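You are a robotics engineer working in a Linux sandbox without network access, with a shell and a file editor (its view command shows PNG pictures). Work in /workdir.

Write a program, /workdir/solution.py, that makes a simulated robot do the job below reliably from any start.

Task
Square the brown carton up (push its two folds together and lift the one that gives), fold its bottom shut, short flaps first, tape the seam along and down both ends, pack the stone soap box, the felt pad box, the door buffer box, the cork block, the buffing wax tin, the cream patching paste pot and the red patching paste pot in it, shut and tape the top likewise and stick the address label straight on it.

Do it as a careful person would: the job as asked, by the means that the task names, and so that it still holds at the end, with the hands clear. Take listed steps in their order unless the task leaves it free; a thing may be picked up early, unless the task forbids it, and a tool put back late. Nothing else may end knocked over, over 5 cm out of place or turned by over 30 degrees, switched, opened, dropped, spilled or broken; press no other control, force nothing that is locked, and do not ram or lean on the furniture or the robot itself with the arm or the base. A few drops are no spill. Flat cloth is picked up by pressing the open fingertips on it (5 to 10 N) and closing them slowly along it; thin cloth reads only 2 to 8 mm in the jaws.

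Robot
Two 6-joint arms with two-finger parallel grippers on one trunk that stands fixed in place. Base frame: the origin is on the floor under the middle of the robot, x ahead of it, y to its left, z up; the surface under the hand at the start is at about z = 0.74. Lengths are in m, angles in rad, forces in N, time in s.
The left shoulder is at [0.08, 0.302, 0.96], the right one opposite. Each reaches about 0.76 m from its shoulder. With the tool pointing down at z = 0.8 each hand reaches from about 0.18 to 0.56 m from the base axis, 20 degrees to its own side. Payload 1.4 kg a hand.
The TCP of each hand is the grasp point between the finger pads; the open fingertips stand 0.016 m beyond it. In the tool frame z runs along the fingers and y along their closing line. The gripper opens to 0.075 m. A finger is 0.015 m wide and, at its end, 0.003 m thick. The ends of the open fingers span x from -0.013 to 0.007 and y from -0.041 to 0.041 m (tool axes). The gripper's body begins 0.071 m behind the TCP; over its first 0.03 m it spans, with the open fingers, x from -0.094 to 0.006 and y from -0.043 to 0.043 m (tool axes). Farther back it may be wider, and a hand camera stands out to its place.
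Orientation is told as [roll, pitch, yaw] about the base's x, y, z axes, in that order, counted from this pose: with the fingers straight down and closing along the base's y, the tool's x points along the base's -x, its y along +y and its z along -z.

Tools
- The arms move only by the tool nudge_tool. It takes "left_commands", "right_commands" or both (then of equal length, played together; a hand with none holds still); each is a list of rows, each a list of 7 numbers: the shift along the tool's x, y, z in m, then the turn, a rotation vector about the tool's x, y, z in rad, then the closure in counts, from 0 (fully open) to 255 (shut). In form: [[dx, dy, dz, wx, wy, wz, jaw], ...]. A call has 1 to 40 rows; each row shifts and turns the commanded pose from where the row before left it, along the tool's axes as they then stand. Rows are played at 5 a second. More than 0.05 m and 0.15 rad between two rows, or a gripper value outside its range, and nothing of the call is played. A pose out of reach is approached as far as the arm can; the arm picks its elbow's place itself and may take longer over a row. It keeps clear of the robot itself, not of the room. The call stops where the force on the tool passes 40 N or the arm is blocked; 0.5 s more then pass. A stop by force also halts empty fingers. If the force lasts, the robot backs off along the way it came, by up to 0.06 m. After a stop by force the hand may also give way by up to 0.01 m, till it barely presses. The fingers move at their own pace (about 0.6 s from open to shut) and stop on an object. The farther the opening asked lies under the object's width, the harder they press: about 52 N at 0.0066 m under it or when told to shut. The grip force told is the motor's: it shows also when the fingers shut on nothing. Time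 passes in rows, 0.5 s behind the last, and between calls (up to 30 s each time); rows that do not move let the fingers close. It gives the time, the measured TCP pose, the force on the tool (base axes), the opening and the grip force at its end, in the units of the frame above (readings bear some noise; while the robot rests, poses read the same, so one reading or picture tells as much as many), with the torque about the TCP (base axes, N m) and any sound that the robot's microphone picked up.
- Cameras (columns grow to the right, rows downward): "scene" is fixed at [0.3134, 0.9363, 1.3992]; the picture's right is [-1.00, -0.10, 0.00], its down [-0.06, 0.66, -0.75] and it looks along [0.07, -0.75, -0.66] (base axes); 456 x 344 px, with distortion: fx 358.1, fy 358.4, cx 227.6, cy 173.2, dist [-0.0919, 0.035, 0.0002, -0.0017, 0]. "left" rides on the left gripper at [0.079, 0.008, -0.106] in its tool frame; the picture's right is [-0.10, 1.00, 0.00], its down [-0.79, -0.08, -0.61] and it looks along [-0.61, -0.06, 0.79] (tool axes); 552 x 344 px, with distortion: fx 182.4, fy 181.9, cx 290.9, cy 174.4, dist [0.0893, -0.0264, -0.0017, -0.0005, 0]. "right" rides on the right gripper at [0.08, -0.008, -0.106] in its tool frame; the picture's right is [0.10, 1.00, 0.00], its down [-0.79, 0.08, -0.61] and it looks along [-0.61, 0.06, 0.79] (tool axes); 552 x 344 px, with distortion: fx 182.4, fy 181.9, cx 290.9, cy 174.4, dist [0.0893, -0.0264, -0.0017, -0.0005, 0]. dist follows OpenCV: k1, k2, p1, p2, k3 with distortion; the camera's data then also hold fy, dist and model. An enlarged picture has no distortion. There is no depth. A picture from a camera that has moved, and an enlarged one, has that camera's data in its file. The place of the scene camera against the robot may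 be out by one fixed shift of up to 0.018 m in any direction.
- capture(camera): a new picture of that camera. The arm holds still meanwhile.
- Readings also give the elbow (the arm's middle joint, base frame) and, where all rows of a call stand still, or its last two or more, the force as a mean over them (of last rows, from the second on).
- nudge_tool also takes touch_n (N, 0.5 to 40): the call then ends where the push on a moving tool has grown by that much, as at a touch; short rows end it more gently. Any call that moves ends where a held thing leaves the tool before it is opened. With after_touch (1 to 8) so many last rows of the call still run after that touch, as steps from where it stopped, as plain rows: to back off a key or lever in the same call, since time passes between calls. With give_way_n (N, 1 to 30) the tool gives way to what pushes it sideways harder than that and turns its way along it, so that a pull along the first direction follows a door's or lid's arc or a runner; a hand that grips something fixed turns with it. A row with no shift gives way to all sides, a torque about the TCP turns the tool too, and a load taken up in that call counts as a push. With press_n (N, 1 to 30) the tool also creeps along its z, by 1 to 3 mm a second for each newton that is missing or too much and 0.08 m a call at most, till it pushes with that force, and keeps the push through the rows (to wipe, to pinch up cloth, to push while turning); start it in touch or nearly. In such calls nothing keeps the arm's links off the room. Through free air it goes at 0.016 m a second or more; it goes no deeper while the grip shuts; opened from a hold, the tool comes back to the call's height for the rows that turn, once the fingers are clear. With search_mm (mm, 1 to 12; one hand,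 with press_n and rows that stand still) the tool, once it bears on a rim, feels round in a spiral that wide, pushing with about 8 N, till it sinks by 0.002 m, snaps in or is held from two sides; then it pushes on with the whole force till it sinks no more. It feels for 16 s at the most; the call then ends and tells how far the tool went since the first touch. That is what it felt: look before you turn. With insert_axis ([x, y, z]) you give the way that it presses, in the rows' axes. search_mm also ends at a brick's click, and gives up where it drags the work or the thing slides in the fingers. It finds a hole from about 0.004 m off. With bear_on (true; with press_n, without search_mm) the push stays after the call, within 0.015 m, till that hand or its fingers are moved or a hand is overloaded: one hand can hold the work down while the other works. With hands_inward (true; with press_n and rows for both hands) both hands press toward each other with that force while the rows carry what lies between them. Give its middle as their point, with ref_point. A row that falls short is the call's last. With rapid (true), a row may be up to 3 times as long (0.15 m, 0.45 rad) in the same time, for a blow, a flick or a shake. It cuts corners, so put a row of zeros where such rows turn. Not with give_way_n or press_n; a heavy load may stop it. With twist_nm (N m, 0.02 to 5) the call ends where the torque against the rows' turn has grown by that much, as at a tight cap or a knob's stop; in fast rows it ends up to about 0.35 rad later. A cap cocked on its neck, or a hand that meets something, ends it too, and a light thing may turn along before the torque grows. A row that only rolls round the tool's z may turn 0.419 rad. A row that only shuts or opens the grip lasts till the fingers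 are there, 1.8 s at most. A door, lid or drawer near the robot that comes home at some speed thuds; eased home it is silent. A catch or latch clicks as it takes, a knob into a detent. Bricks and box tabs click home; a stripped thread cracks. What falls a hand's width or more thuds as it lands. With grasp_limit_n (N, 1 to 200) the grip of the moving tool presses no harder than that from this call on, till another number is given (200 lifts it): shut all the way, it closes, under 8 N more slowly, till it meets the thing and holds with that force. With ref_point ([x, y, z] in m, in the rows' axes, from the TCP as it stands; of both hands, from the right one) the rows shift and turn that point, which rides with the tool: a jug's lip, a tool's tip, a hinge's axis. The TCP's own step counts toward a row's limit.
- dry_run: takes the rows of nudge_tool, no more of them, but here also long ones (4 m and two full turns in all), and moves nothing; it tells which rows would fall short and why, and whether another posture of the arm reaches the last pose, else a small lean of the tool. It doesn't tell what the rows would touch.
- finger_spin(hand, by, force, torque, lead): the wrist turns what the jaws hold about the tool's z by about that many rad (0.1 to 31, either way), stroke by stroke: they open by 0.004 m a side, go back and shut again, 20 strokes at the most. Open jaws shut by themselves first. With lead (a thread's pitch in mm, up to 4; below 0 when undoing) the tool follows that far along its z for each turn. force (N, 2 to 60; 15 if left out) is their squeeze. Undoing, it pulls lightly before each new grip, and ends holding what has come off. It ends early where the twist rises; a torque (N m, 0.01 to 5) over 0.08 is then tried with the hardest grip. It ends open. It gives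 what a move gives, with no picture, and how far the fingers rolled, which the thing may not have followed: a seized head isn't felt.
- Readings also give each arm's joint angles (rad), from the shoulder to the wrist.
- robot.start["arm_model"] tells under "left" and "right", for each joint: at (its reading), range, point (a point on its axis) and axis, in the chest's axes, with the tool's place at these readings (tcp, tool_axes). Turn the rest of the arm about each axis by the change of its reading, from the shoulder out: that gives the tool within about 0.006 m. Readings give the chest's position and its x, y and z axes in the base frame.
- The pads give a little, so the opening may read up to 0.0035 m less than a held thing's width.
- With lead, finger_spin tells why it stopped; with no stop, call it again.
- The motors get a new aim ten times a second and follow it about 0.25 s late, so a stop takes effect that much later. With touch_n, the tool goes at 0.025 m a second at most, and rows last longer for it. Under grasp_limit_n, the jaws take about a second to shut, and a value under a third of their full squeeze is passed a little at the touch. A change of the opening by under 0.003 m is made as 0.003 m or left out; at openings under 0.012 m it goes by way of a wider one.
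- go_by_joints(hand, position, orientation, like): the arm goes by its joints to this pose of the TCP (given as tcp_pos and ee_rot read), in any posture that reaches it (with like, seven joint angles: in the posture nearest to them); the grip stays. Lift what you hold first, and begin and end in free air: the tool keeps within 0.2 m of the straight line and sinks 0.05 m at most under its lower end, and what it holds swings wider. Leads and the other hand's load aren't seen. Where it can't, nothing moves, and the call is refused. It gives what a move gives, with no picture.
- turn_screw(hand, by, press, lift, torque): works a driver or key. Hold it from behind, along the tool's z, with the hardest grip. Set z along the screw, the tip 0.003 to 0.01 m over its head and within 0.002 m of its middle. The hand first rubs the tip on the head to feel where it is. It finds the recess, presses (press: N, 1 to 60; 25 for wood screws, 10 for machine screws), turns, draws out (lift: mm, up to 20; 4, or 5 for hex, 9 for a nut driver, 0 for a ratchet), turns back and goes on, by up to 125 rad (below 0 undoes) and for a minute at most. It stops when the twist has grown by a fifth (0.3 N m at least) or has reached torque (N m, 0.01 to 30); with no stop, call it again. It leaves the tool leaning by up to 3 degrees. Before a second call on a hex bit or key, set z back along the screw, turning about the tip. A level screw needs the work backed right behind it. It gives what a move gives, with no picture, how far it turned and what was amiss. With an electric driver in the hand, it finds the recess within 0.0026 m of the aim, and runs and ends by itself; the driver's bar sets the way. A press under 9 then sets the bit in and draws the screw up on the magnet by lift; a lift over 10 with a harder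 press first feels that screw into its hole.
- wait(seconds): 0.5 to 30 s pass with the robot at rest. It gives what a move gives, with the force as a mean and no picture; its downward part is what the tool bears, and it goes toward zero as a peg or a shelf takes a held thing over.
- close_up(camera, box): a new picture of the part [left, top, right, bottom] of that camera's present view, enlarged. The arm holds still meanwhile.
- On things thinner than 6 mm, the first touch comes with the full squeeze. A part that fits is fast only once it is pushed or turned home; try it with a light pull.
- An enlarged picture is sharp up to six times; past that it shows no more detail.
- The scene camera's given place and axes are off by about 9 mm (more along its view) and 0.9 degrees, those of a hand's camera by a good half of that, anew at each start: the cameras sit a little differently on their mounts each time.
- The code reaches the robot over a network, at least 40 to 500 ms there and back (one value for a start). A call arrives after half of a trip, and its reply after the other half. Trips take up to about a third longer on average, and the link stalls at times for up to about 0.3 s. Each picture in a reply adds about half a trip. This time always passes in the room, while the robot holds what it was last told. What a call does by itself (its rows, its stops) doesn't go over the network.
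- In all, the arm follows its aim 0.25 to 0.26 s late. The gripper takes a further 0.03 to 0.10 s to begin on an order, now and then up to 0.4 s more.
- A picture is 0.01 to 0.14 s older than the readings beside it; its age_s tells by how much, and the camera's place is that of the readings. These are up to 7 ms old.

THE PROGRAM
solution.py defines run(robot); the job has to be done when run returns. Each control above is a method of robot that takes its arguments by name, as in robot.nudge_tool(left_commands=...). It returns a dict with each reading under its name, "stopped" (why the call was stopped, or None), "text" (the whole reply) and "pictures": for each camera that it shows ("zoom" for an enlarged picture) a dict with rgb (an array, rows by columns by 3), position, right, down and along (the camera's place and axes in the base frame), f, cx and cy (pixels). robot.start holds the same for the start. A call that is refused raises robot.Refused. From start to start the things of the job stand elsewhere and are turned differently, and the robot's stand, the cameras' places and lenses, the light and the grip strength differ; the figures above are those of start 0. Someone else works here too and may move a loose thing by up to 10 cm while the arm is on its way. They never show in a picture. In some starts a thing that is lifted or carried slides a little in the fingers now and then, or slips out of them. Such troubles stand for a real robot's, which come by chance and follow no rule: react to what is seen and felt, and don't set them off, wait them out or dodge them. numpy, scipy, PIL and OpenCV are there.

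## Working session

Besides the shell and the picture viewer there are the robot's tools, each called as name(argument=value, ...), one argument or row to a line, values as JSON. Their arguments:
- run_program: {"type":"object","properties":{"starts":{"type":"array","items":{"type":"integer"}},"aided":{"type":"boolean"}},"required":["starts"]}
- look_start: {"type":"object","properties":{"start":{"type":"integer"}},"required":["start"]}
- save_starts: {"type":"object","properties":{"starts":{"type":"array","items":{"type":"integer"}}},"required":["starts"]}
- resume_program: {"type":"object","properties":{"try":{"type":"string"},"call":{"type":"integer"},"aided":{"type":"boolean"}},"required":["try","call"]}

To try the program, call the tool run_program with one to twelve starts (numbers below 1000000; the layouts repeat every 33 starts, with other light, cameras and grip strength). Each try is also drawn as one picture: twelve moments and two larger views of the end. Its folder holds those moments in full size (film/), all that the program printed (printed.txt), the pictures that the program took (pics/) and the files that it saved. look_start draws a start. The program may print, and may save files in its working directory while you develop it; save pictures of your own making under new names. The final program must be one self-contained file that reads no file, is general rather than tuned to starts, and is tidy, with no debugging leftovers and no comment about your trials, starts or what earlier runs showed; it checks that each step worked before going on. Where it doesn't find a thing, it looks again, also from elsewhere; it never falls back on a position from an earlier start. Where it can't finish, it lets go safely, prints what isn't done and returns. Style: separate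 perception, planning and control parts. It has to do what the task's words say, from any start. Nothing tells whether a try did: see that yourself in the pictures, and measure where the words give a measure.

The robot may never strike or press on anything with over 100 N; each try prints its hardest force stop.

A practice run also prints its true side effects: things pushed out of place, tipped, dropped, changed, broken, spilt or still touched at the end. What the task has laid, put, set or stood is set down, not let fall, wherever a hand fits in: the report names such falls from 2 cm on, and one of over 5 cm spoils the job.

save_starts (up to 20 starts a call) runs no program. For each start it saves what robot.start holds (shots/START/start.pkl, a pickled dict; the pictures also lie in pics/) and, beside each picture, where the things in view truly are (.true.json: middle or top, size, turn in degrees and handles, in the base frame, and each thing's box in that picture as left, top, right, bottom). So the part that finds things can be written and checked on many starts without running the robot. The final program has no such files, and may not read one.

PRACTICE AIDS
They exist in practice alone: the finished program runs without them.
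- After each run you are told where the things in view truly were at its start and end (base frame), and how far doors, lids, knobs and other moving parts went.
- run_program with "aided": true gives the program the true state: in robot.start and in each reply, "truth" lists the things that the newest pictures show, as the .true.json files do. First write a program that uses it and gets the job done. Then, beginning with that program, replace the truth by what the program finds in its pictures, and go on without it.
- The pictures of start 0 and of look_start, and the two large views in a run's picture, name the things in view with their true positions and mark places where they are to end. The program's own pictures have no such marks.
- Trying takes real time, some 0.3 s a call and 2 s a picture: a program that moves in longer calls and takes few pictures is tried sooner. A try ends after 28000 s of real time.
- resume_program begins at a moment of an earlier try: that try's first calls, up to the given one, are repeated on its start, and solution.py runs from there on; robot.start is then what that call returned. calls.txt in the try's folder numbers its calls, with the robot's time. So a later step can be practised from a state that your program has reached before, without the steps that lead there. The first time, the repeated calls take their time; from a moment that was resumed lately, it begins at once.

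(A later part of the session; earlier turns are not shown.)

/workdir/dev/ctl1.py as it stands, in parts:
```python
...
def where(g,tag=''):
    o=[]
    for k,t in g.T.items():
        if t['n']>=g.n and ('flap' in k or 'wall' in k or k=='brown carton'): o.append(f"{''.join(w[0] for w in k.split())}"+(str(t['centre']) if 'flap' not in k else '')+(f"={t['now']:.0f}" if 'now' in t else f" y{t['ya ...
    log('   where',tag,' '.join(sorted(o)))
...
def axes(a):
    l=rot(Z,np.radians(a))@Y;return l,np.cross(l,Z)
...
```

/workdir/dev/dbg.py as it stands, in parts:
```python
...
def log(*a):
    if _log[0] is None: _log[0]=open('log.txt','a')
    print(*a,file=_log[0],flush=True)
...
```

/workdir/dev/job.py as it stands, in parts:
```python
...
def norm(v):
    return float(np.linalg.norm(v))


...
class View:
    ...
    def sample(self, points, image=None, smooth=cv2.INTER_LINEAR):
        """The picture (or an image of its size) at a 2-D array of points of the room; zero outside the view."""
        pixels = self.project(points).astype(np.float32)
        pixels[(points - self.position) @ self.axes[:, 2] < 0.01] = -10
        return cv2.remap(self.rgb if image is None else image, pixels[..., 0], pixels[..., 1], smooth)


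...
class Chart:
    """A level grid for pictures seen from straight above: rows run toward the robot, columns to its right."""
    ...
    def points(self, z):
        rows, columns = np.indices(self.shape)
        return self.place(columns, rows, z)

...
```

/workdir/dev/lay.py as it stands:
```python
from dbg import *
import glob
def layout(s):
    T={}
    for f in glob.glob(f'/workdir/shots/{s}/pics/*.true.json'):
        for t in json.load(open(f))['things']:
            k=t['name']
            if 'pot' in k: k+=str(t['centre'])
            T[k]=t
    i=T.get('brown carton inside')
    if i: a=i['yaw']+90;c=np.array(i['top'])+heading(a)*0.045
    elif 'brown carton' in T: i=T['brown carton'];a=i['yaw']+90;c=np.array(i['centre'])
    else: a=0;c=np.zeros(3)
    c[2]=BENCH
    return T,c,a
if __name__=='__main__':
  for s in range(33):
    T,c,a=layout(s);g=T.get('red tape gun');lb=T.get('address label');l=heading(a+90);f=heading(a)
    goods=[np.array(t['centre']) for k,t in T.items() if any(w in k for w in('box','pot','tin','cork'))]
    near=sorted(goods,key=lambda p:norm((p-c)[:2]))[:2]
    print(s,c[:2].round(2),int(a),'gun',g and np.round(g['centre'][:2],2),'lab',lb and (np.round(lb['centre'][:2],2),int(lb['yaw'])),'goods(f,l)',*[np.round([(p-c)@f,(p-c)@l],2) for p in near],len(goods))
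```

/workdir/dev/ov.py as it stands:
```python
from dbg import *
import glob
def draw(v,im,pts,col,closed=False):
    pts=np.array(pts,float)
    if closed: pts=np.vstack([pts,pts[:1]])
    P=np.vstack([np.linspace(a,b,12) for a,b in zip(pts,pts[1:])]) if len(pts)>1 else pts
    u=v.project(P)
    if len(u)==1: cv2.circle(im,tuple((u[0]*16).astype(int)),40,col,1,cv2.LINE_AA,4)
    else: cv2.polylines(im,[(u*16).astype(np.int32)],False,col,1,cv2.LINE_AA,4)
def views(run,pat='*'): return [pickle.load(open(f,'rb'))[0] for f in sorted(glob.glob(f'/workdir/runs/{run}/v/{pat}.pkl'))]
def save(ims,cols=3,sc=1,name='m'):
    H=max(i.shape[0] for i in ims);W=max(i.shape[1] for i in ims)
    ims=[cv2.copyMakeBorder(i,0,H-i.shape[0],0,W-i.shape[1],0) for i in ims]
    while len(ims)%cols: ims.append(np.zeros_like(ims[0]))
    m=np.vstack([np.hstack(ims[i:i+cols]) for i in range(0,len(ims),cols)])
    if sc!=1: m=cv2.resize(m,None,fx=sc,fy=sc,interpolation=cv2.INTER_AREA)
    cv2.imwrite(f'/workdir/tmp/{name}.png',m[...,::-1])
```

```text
truly, at the start (base frame, m): brown carton middle [0.366, -0.023, 0.742], turned -64.0 degrees; stone soap box middle [0.336, 0.382, 0.754], turned 160.0 degrees; brown carton inside top [0.326, -0.043, 0.818], turned -64.0 degrees; felt pad box middle [0.44, 0.338, 0.756], turned 36.0 degrees; door buffer box middle [0.603, 0.363, 0.752], turned 137.0 degrees; cork block middle [0.592, 0.051, 0.753], turned -148.0 degrees; buffing wax tin middle [0.323, 0.241, 0.755], turned -105.0 degrees; patching paste pot middle [0.429, 0.233, 0.76], turned -111.0 degrees; patching paste pot middle [0.637, 0.186, 0.76], turned -72.0 degrees; address label middle [0.395, -0.518, 0.815], turned -96.0 degrees; brown carton front bottom flap middle [0.286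, -0.062, 0.742], turned to 0.0 degrees (shut 90.0, open 0.0); brown carton left bottom flap middle [0.274, -0.029, 0.748], turned to 0.0 degrees (shut 90.0, open 0.0); brown carton left wall middle [0.35, 0.008, 0.748], turned to 2.0 degrees (shut 90.0, open 0.0); brown carton back bottom flap middle [0.352, -0.197, 0.751], turned to 0.0 degrees (shut 90.0, open 0.0); brown carton back wall middle [0.432, -0.157, 0.751], turned to 178.0 degrees (shut 90.0, open 0.0); brown carton right bottom flap middle [0.371, -0.227, 0.744], turned to -0.0 degrees (shut 90.0, open 0.0)
truly, at the end (base frame, m): stone soap box middle [0.336, 0.382, 0.754], turned 160.0 degrees; brown carton inside top [0.326, -0.043, 0.818], turned -64.0 degrees; door buffer box middle [0.603, 0.363, 0.752], turned 137.0 degrees; cork block middle [0.592, 0.051, 0.753], turned -148.0 degrees; patching paste pot middle [0.637, 0.186, 0.76], turned -72.0 degrees; address label middle [0.395, -0.518, 0.815], turned -96.0 degrees; label feeder middle [0.421, -0.521, 0.777], turned -96.0 degrees; red tape gun middle [0.454, -0.369, 0.769], turned 7.0 degrees; brown carton right bottom flap middle [0.371, -0.227, 0.744], turned to -0.0 degrees (shut 90.0, open 0.0); brown carton right wall middle [0.447, -0.189, 0.744], turned to 2.0 degrees (shut 90.0, open 0.0); masking tape roll middle [0.83, 0.4, 0.764], turned -90.0 degrees; brown carton back bottom flap middle [0.352, -0.197, 0.751], turned to 0.0 degrees (shut 90.0, open 0.0); brown carton back wall middle [0.432, -0.157, 0.751], turned to 178.0 degrees (shut 90.0, open 0.0); brown carton right top flap middle [0.523, -0.151, 0.744], turned to -0.0 degrees (shut 90.0, open 0.0); brown carton back top flap middle [0.511, -0.118, 0.751], turned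 to 0.0 degrees (shut 90.0, open 0.0)
truly, parts that move: brown carton front bottom flap turns from 90 (shut) to 0 (open) degrees: 0 at the start, 0 to 0 on the way, 0 at the end; brown carton left bottom flap turns from 90 (shut) to 0 (open) degrees: 0 at the start, 0 to 0 on the way, 0 at the end; brown carton left wall turns from 90 (shut) to 0 (open) degrees: 2 at the start, 2 to 2 on the way, 2 at the end; brown carton back bottom flap turns from 90 (shut) to 0 (open) degrees: 0 at the start, 0 to 0 on the way, 0 at the end; brown carton back wall turns from 90 (shut) to 0 (open) degrees: 178 at the start, 178 to 178 on the way, 178 at the end; brown carton right bottom flap turns from 90 (shut) to 0 (open) degrees: -0 at the start, -0 to -0 on the way, -0 at the end; brown carton back top flap turns from 90 (shut) to 0 (open) degrees: 0 at the start, 0 to 0 on the way, 0 at the end; brown carton left top flap turns from 90 (shut) to 0 (open) degrees: 0 at the start, 0 to 0 on the way, 0 at the end

start 37: the program ran to its end; ended at 56 s after 48 calls; force stops 0; side effects: none; picture: runs/083_start37/film.png
truly, at the start (base frame, m): brown carton middle [0.369, 0.08, 0.742], turned -70.0 degrees; stone soap box middle [0.365, 0.462, 0.754], turned 89.0 degrees; brown carton inside top [0.327, 0.065, 0.818], turned -70.0 degrees; felt pad box middle [0.527, 0.339, 0.756], turned -14.0 degrees; door buffer box middle [0.586, 0.482, 0.752], turned 156.0 degrees; cork block middle [0.585, 0.089, 0.753], turned 98.0 degrees; buffing wax tin middle [0.319, 0.325, 0.755], turned 171.0 degrees; patching paste pot middle [0.436, 0.323, 0.76], turned -92.0 degrees; patching paste pot middle [0.292, 0.442, 0.76], turned -166.0 degrees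; address label middle [0.568, -0.445, 0.815], turned -106.0 degrees; brown carton front bottom flap middle [0.285, 0.05, 0.742], turned to 0.0 degrees (shut 90.0, open 0.0); brown carton back bottom flap middle [0.335, -0.091, 0.751], turned to 0.0 degrees (shut 90.0, open 0.0); brown carton left bottom flap middle [0.277, 0.085, 0.748], turned to 0.0 degrees (shut 90.0, open 0.0); brown carton back wall middle [0.419, -0.061, 0.751], turned to 178.0 degrees (shut 90.0, open 0.0); brown carton left wall middle [0.357, 0.113, 0.748], turned to 2.0 degrees (shut 90.0, open 0.0); brown carton left top flap middle [0.437, 0.142, 0.748], turned to 0.0 degrees (shut 90.0, open 0.0)
truly, at the end (base frame, m): brown carton middle [0.369, 0.08, 0.742], turned -70.0 degrees; stone soap box middle [0.365, 0.462, 0.754], turned 89.0 degrees; brown carton inside top [0.327, 0.065, 0.818], turned -70.0 degrees; felt pad box middle [0.527, 0.339, 0.756], turned -14.0 degrees; door buffer box middle [0.586, 0.482, 0.752], turned 156.0 degrees; cork block middle [0.585, 0.089, 0.753], turned 98.0 degrees; buffing wax tin middle [0.319, 0.325, 0.755], turned 171.0 degrees; patching paste pot middle [0.436, 0.323, 0.76], turned -92.0 degrees; patching paste pot middle [0.292, 0.442, 0.76], turned -166.0 degrees; address label middle [0.568, -0.445, 0.815], turned -106.0 degrees; label feeder middle [0.593, -0.452, 0.777], turned -106.0 degrees; red tape gun middle [0.454, -0.269, 0.769], turned 7.0 degrees; masking tape roll middle [0.83, 0.5, 0.764], turned -90.0 degrees; brown carton left top flap middle [0.437, 0.142, 0.748], turned to 0.0 degrees (shut 90.0, open 0.0); brown carton front top flap middle [0.453, 0.11, 0.742], turned to 0.0 degrees (shut 90.0, open 0.0); brown carton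 left wall middle [0.357, 0.113, 0.748], turned to 2.0 degrees (shut 90.0, open 0.0)
truly, parts that move: brown carton front bottom flap turns from 90 (shut) to 0 (open) degrees: 0 at the start, 0 to 0 on the way, 0 at the end; brown carton back bottom flap turns from 90 (shut) to 0 (open) degrees: 0 at the start, 0 to 0 on the way, 0 at the end; brown carton left bottom flap turns from 90 (shut) to 0 (open) degrees: 0 at the start, 0 to 0 on the way, 0 at the end; brown carton back wall turns from 90 (shut) to 0 (open) degrees: 178 at the start, 178 to 178 on the way, 178 at the end; brown carton left wall turns from 90 (shut) to 0 (open) degrees: 2 at the start, 2 to 2 on the way, 2 at the end; brown carton left top flap turns from 90 (shut) to 0 (open) degrees: 0 at the start, 0 to 0 on the way, 0 at the end; brown carton front top flap turns from 90 (shut) to 0 (open) degrees: 0 at the start, 0 to 0 on the way, 0 at the end; brown carton right bottom flap turns from 90 (shut) to 0 (open) degrees: -0 at the start, -0 to -0 on the way, -0 at the end

start 38: the program ran to its end; ended at 59 s after 49 calls; force stops 0; side effects: none; picture: runs/083_start38/film.png
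truly, at the start (base frame, m): brown carton middle [0.463, 0.069, 0.742], turned -68.0 degrees; stone soap box middle [0.629, 0.473, 0.754], turned 19.0 degrees; brown carton inside top [0.422, 0.053, 0.818], turned -68.0 degrees; felt pad box middle [0.478, 0.44, 0.756], turned -125.0 degrees; door buffer box middle [0.571, 0.353, 0.752], turned -180.0 degrees; cork block middle [0.544, 0.264, 0.753], turned -131.0 degrees; buffing wax tin middle [0.36, 0.279, 0.755], turned -118.0 degrees; patching paste pot middle [0.4, 0.402, 0.76], turned -12.0 degrees; patching paste pot middle [0.442, 0.286, 0.76], turned 68.0 degrees; address label middle [0.53, -0.453, 0.815], turned -103.0 degrees; brown carton front bottom flap middle [0.381, 0.036, 0.742], turned to 0.0 degrees (shut 90.0, open 0.0); brown carton left bottom flap middle [0.371, 0.07, 0.748], turned to 0.0 degrees (shut 90.0, open 0.0); brown carton back bottom flap middle [0.436, -0.103, 0.751], turned to 0.0 degrees (shut 90.0, open 0.0); brown carton left wall middle [0.45, 0.102, 0.748], turned to 2.0 degrees (shut 90.0, open 0.0); brown carton back wall middle [0.519, -0.07, 0.751], turned to 178.0 degrees (shut 90.0, open 0.0); red tape gun middle [0.454, -0.269, 0.769], turned 7.0 degrees
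truly, at the end (base frame, m): brown carton middle [0.463, 0.069, 0.742], turned -68.0 degrees; stone soap box middle [0.629, 0.473, 0.754], turned 19.0 degrees; brown carton inside top [0.422, 0.053, 0.818], turned -68.0 degrees; felt pad box middle [0.478, 0.44, 0.756], turned -125.0 degrees; door buffer box middle [0.571, 0.353, 0.752], turned -180.0 degrees; cork block middle [0.544, 0.264, 0.753], turned -131.0 degrees; buffing wax tin middle [0.36, 0.279, 0.755], turned -118.0 degrees; patching paste pot middle [0.4, 0.402, 0.76], turned -12.0 degrees; patching paste pot middle [0.442, 0.286, 0.76], turned 68.0 degrees; address label middle [0.53, -0.453, 0.815], turned -103.0 degrees; label feeder middle [0.556, -0.459, 0.777], turned -103.0 degrees; red tape gun middle [0.454, -0.269, 0.769], turned 7.0 degrees; masking tape roll middle [0.83, 0.5, 0.764], turned -90.0 degrees; brown carton left top flap middle [0.529, 0.133, 0.748], turned to 0.0 degrees (shut 90.0, open 0.0); brown carton front top flap middle [0.546, 0.102, 0.742], turned to 0.0 degrees (shut 90.0, open 0.0); brown carton left wall middle [0.45, 0.102, 0.748], turned to 2.0 degrees (shut 90.0, open 0.0)
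truly, parts that move: brown carton front bottom flap turns from 90 (shut) to 0 (open) degrees: 0 at the start, 0 to 0 on the way, 0 at the end; brown carton left bottom flap turns from 90 (shut) to 0 (open) degrees: 0 at the start, 0 to 0 on the way, 0 at the end; brown carton back bottom flap turns from 90 (shut) to 0 (open) degrees: 0 at the start, 0 to 0 on the way, 0 at the end; brown carton left wall turns from 90 (shut) to 0 (open) degrees: 2 at the start, 2 to 2 on the way, 2 at the end; brown carton back wall turns from 90 (shut) to 0 (open) degrees: 178 at the start, 178 to 178 on the way, 178 at the end; brown carton left top flap turns from 90 (shut) to 0 (open) degrees: 0 at the start, 0 to 0 on the way, 0 at the end; brown carton right bottom flap turns from 90 (shut) to 0 (open) degrees: -0 at the start, -0 to -0 on the way, -0 at the end; brown carton front top flap turns from 90 (shut) to 0 (open) degrees: 0 at the start, 0 to 0 on the way, 0 at the end

start 39: the program ran to its end; ended at 63 s after 47 calls; force stops 0; side effects: none; picture: runs/083_start39/film.png
truly, at the start (base frame, m): brown carton middle [0.331, 0.056, 0.742], turned -57.0 degrees; stone soap box middle [0.312, 0.43, 0.754], turned 107.0 degrees; brown carton inside top [0.293, 0.032, 0.818], turned -57.0 degrees; felt pad box middle [0.412, 0.409, 0.756], turned -106.0 degrees; door buffer box middle [0.412, 0.315, 0.752], turned 50.0 degrees; cork block middle [0.517, 0.189, 0.753], turned -63.0 degrees; buffing wax tin middle [0.515, 0.356, 0.755], turned 43.0 degrees; patching paste pot middle [0.301, 0.253, 0.76], turned 67.0 degrees; patching paste pot middle [0.638, 0.226, 0.76], turned -108.0 degrees; address label middle [0.404, -0.479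, 0.815], turned -101.0 degrees; brown carton left bottom flap middle [0.24, 0.04, 0.748], turned to 0.0 degrees (shut 90.0, open 0.0); brown carton front bottom flap middle [0.256, 0.008, 0.742], turned to 0.0 degrees (shut 90.0, open 0.0); brown carton left wall middle [0.312, 0.085, 0.748], turned to 2.0 degrees (shut 90.0, open 0.0); brown carton back bottom flap middle [0.337, -0.118, 0.751], turned to 0.0 degrees (shut 90.0, open 0.0); brown carton left top flap middle [0.383, 0.131, 0.748], turned to 0.0 degrees (shut 90.0, open 0.0); brown carton back wall middle [0.412, -0.07, 0.751], turned to 178.0 degrees (shut 90.0, open 0.0)
truly, at the end (base frame, m): stone soap box middle [0.312, 0.43, 0.754], turned 107.0 degrees; felt pad box middle [0.412, 0.409, 0.756], turned -106.0 degrees; door buffer box middle [0.412, 0.315, 0.752], turned 50.0 degrees; cork block middle [0.517, 0.189, 0.753], turned -63.0 degrees; buffing wax tin middle [0.515, 0.356, 0.755], turned 43.0 degrees; patching paste pot middle [0.638, 0.226, 0.76], turned -108.0 degrees; address label middle [0.404, -0.479, 0.815], turned -101.0 degrees; label feeder middle [0.43, -0.484, 0.777], turned -101.0 degrees; red tape gun middle [0.404, -0.319, 0.769], turned 7.0 degrees; masking tape roll middle [0.78, 0.45, 0.764], turned -90.0 degrees; brown carton right bottom flap middle [0.359, -0.146, 0.744], turned to -0.0 degrees (shut 90.0, open 0.0)
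truly, parts that move: brown carton left bottom flap turns from 90 (shut) to 0 (open) degrees: 0 at the start, 0 to 0 on the way, 0 at the end; brown carton front bottom flap turns from 90 (shut) to 0 (open) degrees: 0 at the start, 0 to 0 on the way, 0 at the end; brown carton left wall turns from 90 (shut) to 0 (open) degrees: 2 at the start, 2 to 2 on the way, 2 at the end; brown carton back bottom flap turns from 90 (shut) to 0 (open) degrees: 0 at the start, 0 to 0 on the way, 0 at the end; brown carton left top flap turns from 90 (shut) to 0 (open) degrees: 0 at the start, 0 to 0 on the way, 0 at the end; brown carton back wall turns from 90 (shut) to 0 (open) degrees: 178 at the start, 178 to 178 on the way, 178 at the end; brown carton front top flap turns from 90 (shut) to 0 (open) degrees: 0 at the start, 0 to 0 on the way, 0 at the end; brown carton right bottom flap turns from 90 (shut) to 0 (open) degrees: -0 at the start, -0 to -0 on the way, -0 at the end

start 40: the program ran to its end; ended at 53 s after 48 calls; force stops 0; side effects: none; picture: runs/083_start40/film.png
truly, at the start (base frame, m): stone soap box middle [0.419, 0.427, 0.754], turned -51.0 degrees; brown carton inside top [0.481, 0.113, 0.818], turned -105.0 degrees; felt pad box middle [0.675, 0.214, 0.756], turned -42.0 degrees; door buffer box middle [0.524, 0.504, 0.752], turned -29.0 degrees; cork block middle [0.658, 0.37, 0.753], turned -25.0 degrees; buffing wax tin middle [0.406, 0.314, 0.755], turned -174.0 degrees; patching paste pot middle [0.351, 0.163, 0.76], turned -162.0 degrees; patching paste pot middle [0.54, 0.392, 0.76], turned 91.0 degrees; address label middle [0.445, -0.47, 0.815], turned -82.0 degrees; brown carton back bottom flap middle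 [0.399, -0.02, 0.751], turned to 0.0 degrees (shut 90.0, open 0.0); brown carton back wall middle [0.485, -0.043, 0.751], turned to 178.0 degrees (shut 90.0, open 0.0); brown carton front bottom flap middle [0.438, 0.124, 0.742], turned to 0.0 degrees (shut 90.0, open 0.0); brown carton left bottom flap middle [0.451, 0.157, 0.748], turned to 0.0 degrees (shut 90.0, open 0.0); brown carton left wall middle [0.533, 0.135, 0.748], turned to 2.0 degrees (shut 90.0, open 0.0); brown carton back top flap middle [0.571, -0.067, 0.751], turned to 0.0 degrees (shut 90.0, open 0.0); red tape gun middle [0.504, -0.269, 0.769], turned 7.0 degrees
truly, at the end (base frame, m): brown carton middle [0.524, 0.101, 0.742], turned -105.0 degrees; stone soap box middle [0.419, 0.427, 0.754], turned -51.0 degrees; brown carton inside top [0.481, 0.113, 0.818], turned -105.0 degrees; felt pad box middle [0.675, 0.214, 0.756], turned -42.0 degrees; door buffer box middle [0.524, 0.504, 0.752], turned -29.0 degrees; cork block middle [0.658, 0.37, 0.753], turned -25.0 degrees; buffing wax tin middle [0.406, 0.314, 0.755], turned -174.0 degrees; patching paste pot middle [0.351, 0.163, 0.76], turned -162.0 degrees; patching paste pot middle [0.54, 0.392, 0.76], turned 91.0 degrees; address label middle [0.445, -0.47, 0.815], turned -82.0 degrees; label feeder middle [0.471, -0.466, 0.777], turned -82.0 degrees; red tape gun middle [0.504, -0.269, 0.769], turned 7.0 degrees; brown carton left bottom flap middle [0.451, 0.157, 0.748], turned to 0.0 degrees (shut 90.0, open 0.0); brown carton left wall middle [0.533, 0.135, 0.748], turned to 2.0 degrees (shut 90.0, open 0.0); brown carton front bottom flap middle [0.438, 0.124, 0.742], turned to 0.0 degrees (shut 90.0, open 0.0); masking tape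 roll middle [0.88, 0.5, 0.764], turned -90.0 degrees
truly, parts that move: brown carton back bottom flap turns from 90 (shut) to 0 (open) degrees: 0 at the start, 0 to 0 on the way, 0 at the end; brown carton back wall turns from 90 (shut) to 0 (open) degrees: 178 at the start, 178 to 178 on the way, 178 at the end; brown carton front bottom flap turns from 90 (shut) to 0 (open) degrees: 0 at the start, 0 to 0 on the way, 0 at the end; brown carton left bottom flap turns from 90 (shut) to 0 (open) degrees: 0 at the start, 0 to 0 on the way, 0 at the end; brown carton left wall turns from 90 (shut) to 0 (open) degrees: 2 at the start, 2 to 2 on the way, 2 at the end; brown carton back top flap turns from 90 (shut) to 0 (open) degrees: 0 at the start, 0 to 0 on the way, 0 at the end; brown carton right bottom flap turns from 90 (shut) to 0 (open) degrees: -0 at the start, -0 to -0 on the way, -0 at the end; brown carton right wall turns from 90 (shut) to 0 (open) degrees: 2 at the start, 2 to 2 on the way, 2 at the end

start 41: the program ran to its end; ended at 59 s after 47 calls; force stops 0; side effects: none; picture: runs/083_start41/film.png
truly, at the start (base frame, m): brown carton middle [0.469, 0.079, 0.742], turned -86.0 degrees; stone soap box middle [0.368, 0.382, 0.754], turned -13.0 degrees; brown carton inside top [0.425, 0.076, 0.818], turned -86.0 degrees; felt pad box middle [0.638, 0.483, 0.756], turned 155.0 degrees; door buffer box middle [0.584, 0.264, 0.752], turned -91.0 degrees; cork block middle [0.435, 0.488, 0.753], turned -109.0 degrees; buffing wax tin middle [0.378, 0.244, 0.755], turned 117.0 degrees; patching paste pot middle [0.503, 0.267, 0.76], turned -116.0 degrees; patching paste pot middle [0.715, 0.302, 0.76], turned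 93.0 degrees; address label middle [0.58, -0.426, 0.815], turned -118.0 degrees; brown carton back bottom flap middle [0.391, -0.076, 0.751], turned to 0.0 degrees (shut 90.0, open 0.0); brown carton front bottom flap middle [0.381, 0.073, 0.742], turned to 0.0 degrees (shut 90.0, open 0.0); brown carton left bottom flap middle [0.382, 0.109, 0.748], turned to 0.0 degrees (shut 90.0, open 0.0); brown carton back wall middle [0.479, -0.07, 0.751], turned to 178.0 degrees (shut 90.0, open 0.0); brown carton left wall middle [0.467, 0.114, 0.748], turned to 2.0 degrees (shut 90.0, open 0.0); brown carton back top flap middle [0.568, -0.064, 0.751], turned to 0.0 degrees (shut 90.0, open 0.0)
truly, at the end (base frame, m): brown carton middle [0.469, 0.079, 0.742], turned -86.0 degrees; stone soap box middle [0.368, 0.382, 0.754], turned -13.0 degrees; brown carton inside top [0.425, 0.076, 0.818], turned -86.0 degrees; felt pad box middle [0.638, 0.483, 0.756], turned 155.0 degrees; door buffer box middle [0.584, 0.264, 0.752], turned -91.0 degrees; cork block middle [0.435, 0.488, 0.753], turned -109.0 degrees; buffing wax tin middle [0.378, 0.244, 0.755], turned 117.0 degrees; patching paste pot middle [0.503, 0.267, 0.76], turned -116.0 degrees; patching paste pot middle [0.715, 0.302, 0.76], turned 93.0 degrees; address label middle [0.58, -0.426, 0.815], turned -118.0 degrees; label feeder middle [0.603, -0.438, 0.777], turned -118.0 degrees; red tape gun middle [0.504, -0.269, 0.769], turned 7.0 degrees; brown carton left top flap middle [0.552, 0.12, 0.748], turned to 0.0 degrees (shut 90.0, open 0.0); brown carton left wall middle [0.467, 0.114, 0.748], turned to 2.0 degrees (shut 90.0, open 0.0); masking tape roll middle [0.88, 0.5, 0.764], turned -90.0 degrees
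truly, parts that move: brown carton back bottom flap turns from 90 (shut) to 0 (open) degrees: 0 at the start, 0 to 0 on the way, 0 at the end; brown carton front bottom flap turns from 90 (shut) to 0 (open) degrees: 0 at the start, 0 to 0 on the way, 0 at the end; brown carton left bottom flap turns from 90 (shut) to 0 (open) degrees: 0 at the start, 0 to 0 on the way, 0 at the end; brown carton back wall turns from 90 (shut) to 0 (open) degrees: 178 at the start, 178 to 178 on the way, 178 at the end; brown carton left wall turns from 90 (shut) to 0 (open) degrees: 2 at the start, 2 to 2 on the way, 2 at the end; brown carton back top flap turns from 90 (shut) to 0 (open) degrees: 0 at the start, 0 to 0 on the way, 0 at the end; brown carton right bottom flap turns from 90 (shut) to 0 (open) degrees: -0 at the start, -0 to -0 on the way, -0 at the end; brown carton left top flap turns from 90 (shut) to 0 (open) degrees: 0 at the start, 0 to 0 on the way, 0 at the end

start 42: the program ran to its end; ended at 59 s after 48 calls; force stops 0; side effects: none; picture: runs/083_start42/film.png
truly, at the start (base frame, m): brown carton middle [0.498, -0.03, 0.742], turned -98.0 degrees; stone soap box middle [0.429, 0.272, 0.754], turned -140.0 degrees; brown carton inside top [0.454, -0.024, 0.818], turned -98.0 degrees; felt pad box middle [0.559, 0.254, 0.756], turned 136.0 degrees; door buffer box middle [0.51, 0.42, 0.752], turned 135.0 degrees; cork block middle [0.682, 0.232, 0.753], turned 36.0 degrees; buffing wax tin middle [0.374, 0.162, 0.755], turned 38.0 degrees; patching paste pot middle [0.417, 0.404, 0.76], turned 57.0 degrees; patching paste pot middle [0.702, 0.341, 0.76], turned -101.0 degrees; address label middle [0.611, -0.557,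 0.815], turned -79.0 degrees; brown carton front bottom flap middle [0.41, -0.018, 0.742], turned to 0.0 degrees (shut 90.0, open 0.0); brown carton left bottom flap middle [0.419, 0.016, 0.748], turned to 0.0 degrees (shut 90.0, open 0.0); brown carton back bottom flap middle [0.389, -0.166, 0.751], turned to 0.0 degrees (shut 90.0, open 0.0); brown carton left wall middle [0.503, 0.005, 0.748], turned to 2.0 degrees (shut 90.0, open 0.0); brown carton back wall middle [0.477, -0.179, 0.751], turned to 178.0 degrees (shut 90.0, open 0.0); brown carton left top flap middle [0.587, -0.007, 0.748], turned to 0.0 degrees (shut 90.0, open 0.0)
truly, at the end (base frame, m): brown carton middle [0.498, -0.03, 0.742], turned -98.0 degrees; stone soap box middle [0.429, 0.272, 0.754], turned -140.0 degrees; brown carton inside top [0.454, -0.024, 0.818], turned -98.0 degrees; felt pad box middle [0.559, 0.254, 0.756], turned 136.0 degrees; door buffer box middle [0.51, 0.42, 0.752], turned 135.0 degrees; cork block middle [0.682, 0.232, 0.753], turned 36.0 degrees; buffing wax tin middle [0.374, 0.162, 0.755], turned 38.0 degrees; patching paste pot middle [0.417, 0.404, 0.76], turned 57.0 degrees; patching paste pot middle [0.702, 0.341, 0.76], turned -101.0 degrees; address label middle [0.611, -0.557, 0.815], turned -79.0 degrees; red tape gun middle [0.504, -0.369, 0.769], turned 7.0 degrees; label feeder middle [0.637, -0.552, 0.777], turned -79.0 degrees; brown carton right wall middle [0.472, -0.214, 0.744], turned to 2.0 degrees (shut 90.0, open 0.0); brown carton back top flap middle [0.565, -0.191, 0.751], turned to 0.0 degrees (shut 90.0, open 0.0); brown carton back wall middle [0.477, -0.179, 0.751], turned to 178.0 degrees (shut 90.0, open 0.0); brown carton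 back bottom flap middle [0.389, -0.166, 0.751], turned to 0.0 degrees (shut 90.0, open 0.0)
truly, parts that move: brown carton front bottom flap turns from 90 (shut) to 0 (open) degrees: 0 at the start, 0 to 0 on the way, 0 at the end; brown carton left bottom flap turns from 90 (shut) to 0 (open) degrees: 0 at the start, 0 to 0 on the way, 0 at the end; brown carton back bottom flap turns from 90 (shut) to 0 (open) degrees: 0 at the start, 0 to 0 on the way, 0 at the end; brown carton left wall turns from 90 (shut) to 0 (open) degrees: 2 at the start, 2 to 2 on the way, 2 at the end; brown carton back wall turns from 90 (shut) to 0 (open) degrees: 178 at the start, 178 to 178 on the way, 178 at the end; brown carton left top flap turns from 90 (shut) to 0 (open) degrees: 0 at the start, 0 to 0 on the way, 0 at the end; brown carton back top flap turns from 90 (shut) to 0 (open) degrees: 0 at the start, 0 to 0 on the way, 0 at the end; brown carton right bottom flap turns from 90 (shut) to 0 (open) degrees: -0 at the start, -0 to -0 on the way, -0 at the end

start 43: the program ran to its end; ended at 69 s after 48 calls; force stops 0; side effects: none; picture: runs/083_start43/film.png
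truly, at the start (base frame, m): brown carton middle [0.447, 0.146, 0.742], turned -86.0 degrees; stone soap box middle [0.539, 0.503, 0.754], turned 157.0 degrees; brown carton inside top [0.403, 0.143, 0.818], turned -86.0 degrees; felt pad box middle [0.513, 0.591, 0.756], turned -93.0 degrees; door buffer box middle [0.496, 0.377, 0.752], turned 171.0 degrees; cork block middle [0.696, 0.24, 0.753], turned 18.0 degrees; buffing wax tin middle [0.405, 0.355, 0.755], turned 99.0 degrees; patching paste pot middle [0.569, 0.398, 0.76], turned 101.0 degrees; patching paste pot middle [0.402, 0.431, 0.76], turned 163.0 degrees; address label middle [0.541, -0.383, 0.815], turned -128.0 degrees; brown carton back bottom flap middle [0.37, -0.01, 0.751], turned to 0.0 degrees (shut 90.0, open 0.0); brown carton front bottom flap middle [0.359, 0.139, 0.742], turned to 0.0 degrees (shut 90.0, open 0.0); brown carton left bottom flap middle [0.36, 0.175, 0.748], turned to 0.0 degrees (shut 90.0, open 0.0); brown carton back wall middle [0.459, -0.003, 0.751], turned to 178.0 degrees (shut 90.0, open 0.0); brown carton left wall middle [0.445, 0.181, 0.748], turned to 2.0 degrees (shut 90.0, open 0.0); brown carton back top flap middle [0.547, 0.003, 0.751], turned to 0.0 degrees (shut 90.0, open 0.0)
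truly, at the end (base frame, m): brown carton middle [0.447, 0.146, 0.742], turned -86.0 degrees; stone soap box middle [0.539, 0.503, 0.754], turned 157.0 degrees; brown carton inside top [0.403, 0.143, 0.818], turned -86.0 degrees; felt pad box middle [0.513, 0.591, 0.756], turned -93.0 degrees; door buffer box middle [0.496, 0.377, 0.752], turned 171.0 degrees; cork block middle [0.696, 0.24, 0.753], turned 18.0 degrees; buffing wax tin middle [0.405, 0.355, 0.755], turned 99.0 degrees; patching paste pot middle [0.569, 0.398, 0.76], turned 101.0 degrees; patching paste pot middle [0.402, 0.431, 0.76], turned 163.0 degrees; address label middle [0.541, -0.383, 0.815], turned -128.0 degrees; label feeder middle [0.561, -0.399, 0.777], turned -128.0 degrees; brown carton left top flap middle [0.529, 0.188, 0.748], turned to 0.0 degrees (shut 90.0, open 0.0); red tape gun middle [0.554, -0.219, 0.769], turned 7.0 degrees; brown carton left wall middle [0.445, 0.181, 0.748], turned to 2.0 degrees (shut 90.0, open 0.0); brown carton front top flap middle [0.536, 0.153, 0.742], turned to 0.0 degrees (shut 90.0, open 0.0); brown carton left bottom flap middle [0.36, 0.175, 0.748], turned to 0.0 degrees (shut 90.0, open 0.0)
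truly, parts that move: brown carton back bottom flap turns from 90 (shut) to 0 (open) degrees: 0 at the start, 0 to 0 on the way, 0 at the end; brown carton front bottom flap turns from 90 (shut) to 0 (open) degrees: 0 at the start, 0 to 0 on the way, 0 at the end; brown carton left bottom flap turns from 90 (shut) to 0 (open) degrees: 0 at the start, 0 to 0 on the way, 0 at the end; brown carton back wall turns from 90 (shut) to 0 (open) degrees: 178 at the start, 178 to 178 on the way, 178 at the end; brown carton left wall turns from 90 (shut) to 0 (open) degrees: 2 at the start, 2 to 2 on the way, 2 at the end; brown carton back top flap turns from 90 (shut) to 0 (open) degrees: 0 at the start, 0 to 0 on the way, 0 at the end; brown carton left top flap turns from 90 (shut) to 0 (open) degrees: 0 at the start, 0 to 0 on the way, 0 at the end; brown carton front top flap turns from 90 (shut) to 0 (open) degrees: 0 at the start, 0 to 0 on the way, 0 at the end
```

```bash
cd /workdir; cat runs/08[3-9]_*/log.txt runs/09*/log.txt | head -30; ls runs | tail -12
```

```text
cpu 8.593556767
CKPT survey call 49 t 63.0
cpu 8.857236017
CKPT survey call 48 t 63.6
cpu 7.5389165270000005
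CKPT survey call 47 t 52.4
cpu 7.885855122000001
CKPT survey call 47 t 73.2
cpu 6.786310545
CKPT survey call 48 t 53.5
cpu 7.653834283
CKPT survey call 49 t 55.9
cpu 6.382492824
CKPT survey call 47 t 60.5
cpu 7.24407394
CKPT survey call 48 t 50.4
cpu 6.860604844
CKPT survey call 47 t 56.1
cpu 8.55797883
CKPT survey call 48 t 55.0
cpu 6.800359199000001
CKPT survey call 48 t 66.0
082_start9
083_start33
083_start34
083_start35
083_start36
083_start37
083_start38
083_start39
083_start40
083_start41
083_start42
083_start43cat: 'runs/09*/log.txt': No such file or directory
```

```bash
cd /workdir/dev && cat > ds.py <<'E'
from ov import *
import warnings;warnings.simplefilter('ignore')
def surveys(): return sorted(glob.glob('/workdir/runs/083_*/ck_survey.pkl')+glob.glob('/workdir/runs/1[0-9][0-9]_*/ck_survey.pkl')+glob.glob('/workdir/runs/09*/ck_survey.pkl'))
def load(f):
    j,n,T,A=pickle.load(open(f,'rb'));return j,A
E
cat > t.py <<'E'
from ds import *
out=[]
for f in surveys()[:9]:
    j,A=load(f);V=j.eyes.overview
    ch=Chart((.18,.86),(-.1,.7),.0016);P=ch.points(BENCH+.03);ims=[]
    for v in V:
        d=cv2.dilate((np.mean([~lit(w) for w in V if w.camera==v.camera],0)>.8).astype(np.uint8),np.ones((5,5)))
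        m=v.sample(P,(1-d).astype(np.uint8));r=P-v.position;dist=np.linalg.norm(r,axis=2);res=(r@v.axes[:,2])/182*dist/-r[...,2]
        m=m*(res<.004)*(-r[...,2]/dist>.5);ims.append(np.where(m[...,None]>0,v.sample(P).astype(np.float32),np.nan))
    out.append(np.nan_to_num(np.nanmedian(ims,0)).astype(np.uint8))
save(out,3)
E
python3 t.py
```

```text
(no output)
```

View /workdir/tmp/m.png

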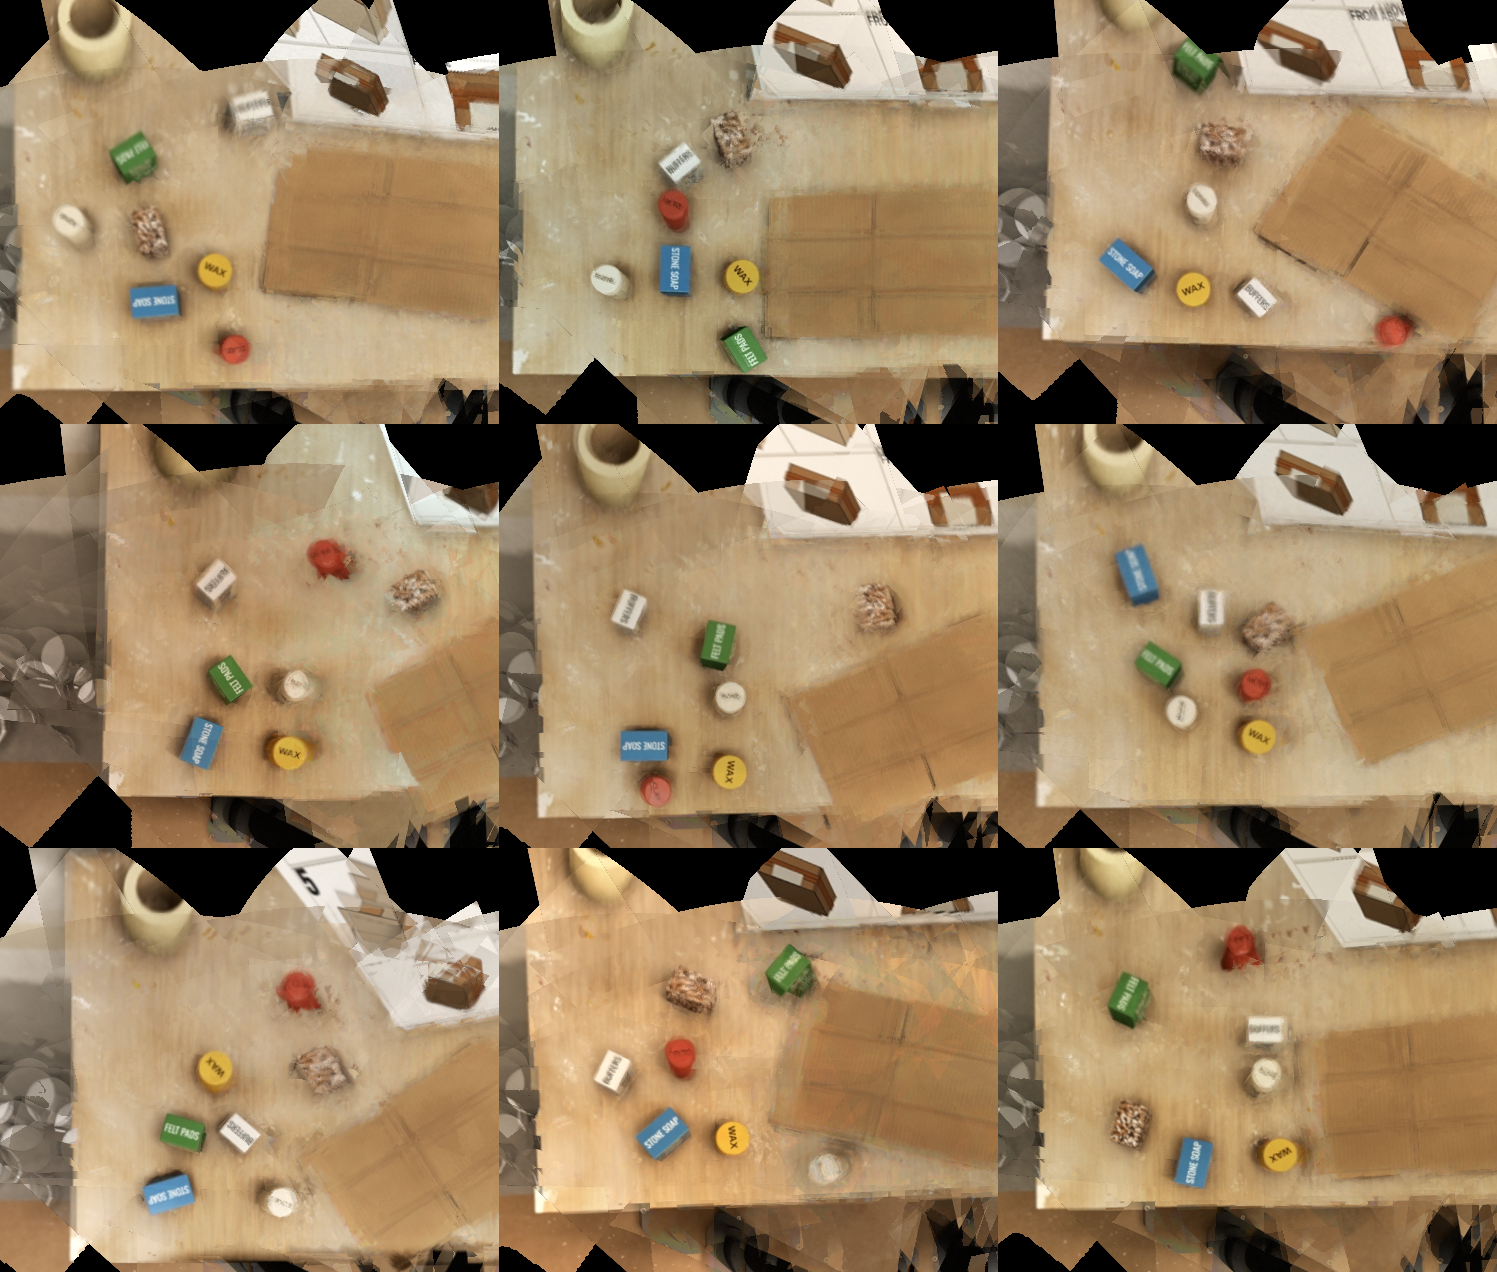

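```bash
cd /workdir/dev && cat > t.py <<'E'
from ds import *
for f in surveys()[:8:2]:
    j,A=load(f);V=j.eyes.overview
    ch=Chart((.3,.62),(-.55,.55),.006);P=ch.points(BENCH);ims=[]
    for v in V:
        m=v.sample(P,cv2.erode(lit(v).astype(np.uint8),np.ones((5,5))));r=P-v.position;dist=np.linalg.norm(r,axis=2)
        m=m*(-r[...,2]/dist>.5);ims.append(np.where(m[...,None]>0,np.log(v.sample(P).astype(np.float32)+1),np.nan))
    ims=np.array(ims)
    for h in (0,1):
        I=ims[h::2];med=np.nanmedian(I,0);d=np.nanmedian((I-med).reshape(len(I),-1,3),1)
        print(f[14:25],h,np.exp(np.nanmedian(med.reshape(-1,3),0)).round(),'L',(d[:,1]*100).round().astype(int).tolist(),'r-b',((d[:,0]-d[:,2])*100).round().astype(int).tolist())
from lay import layout
print([t for t in A if t['name'] in('leaflet','masking tape roll','red tape gun')])
E
python3 t.py
```

```text
083_start33 0 [182. 142. 100.] L [3, 2, 0, -3, -1, -10, 1, -12, 0, 0, 0, 0, 2, 0] r-b [0, 1, 1, 1, -1, 1, -1, 3, 1, 0, 0, 0, -1, -1]
083_start33 1 [183. 148. 108.] L [0, -4, 2, 5, -5, -7, 4, -2, 3, 4, -1, -7, 1, 0] r-b [0, 2, 0, -1, -1, 2, -1, 0, 1, 1, 0, 3, -1, 0]
083_start35 0 [189. 152. 111.] L [2, 0, 1, -4, 0, -10, 0, -1, 0, 7, -6, 0, 8, 5] r-b [-1, 0, 2, 3, -1, 0, 0, 1, 0, 1, -2, 0, -2, -3]
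083_start35 1 [186. 149. 107.] L [-2, -2, 8, 0, 0, -12, 0, -2, 0, 0, 0, -1, 6, 6] r-b [-2, 1, 2, 1, 0, 4, 0, 0, 0, 0, 1, 2, -2, 0]
083_start37 0 [175. 138.  95.] L [1, -2, -6, -4, 1, 2, -1, -8, 1, 0, 4, -2, 3, -3] r-b [-1, 1, 2, 2, 0, 3, -2, 3, 1, 0, 0, 0, 0, -3]
083_start37 1 [197. 153. 106.] L [12, 0, 0, -5, 3, -8, 2, 0, 2, 0, -8, -4, 0, 1] r-b [-2, 0, 0, -1, 0, 2, -1, -1, 0, 0, 1, 3, 0, 0]
083_start39 0 [194. 159. 117.] L [1, 0, 1, -3, 2, -2, 0, -17, 1, 1, 0, 0, -4, 1] r-b [0, 0, 2, 2, -1, 1, -1, 4, 1, 1, 0, 0, -1, -2]
083_start39 1 [184. 153. 112.] L [5, -1, -2, 1, 1, -7, 1, 0, -1, 5, -6, 0, -3, -1] r-b [-1, 0, 1, 1, -1, 2, 0, 0, 1, 1, 1, 0, -1, -1]
[{'name': 'red tape gun', 'centre': [0.404, -0.319, 0.769], 'size': [0.307, 0.125, 0.058], 'yaw': 7.0, 'tilt': 0, 'foot_top_z': [0.74, 0.798], 'handles': [[0.313, -0.348, 0.769]]}, {'name': 'leaflet', 'centre': [0.724, -0.111, 0.873], 'size': [0.42, 0.193, 0.265], 'yaw': -79.0, 'tilt': 0, 'foot_top_z': [0.74, 1.005]}, {'name': 'masking tape roll', 'centre': [0.78, 0.45, 0.764], 'size': [0.112, 0.112, 0.048], 'yaw': -90.0, 'tilt': 0, 'foot_top_z': [0.74, 0.788]}]
```

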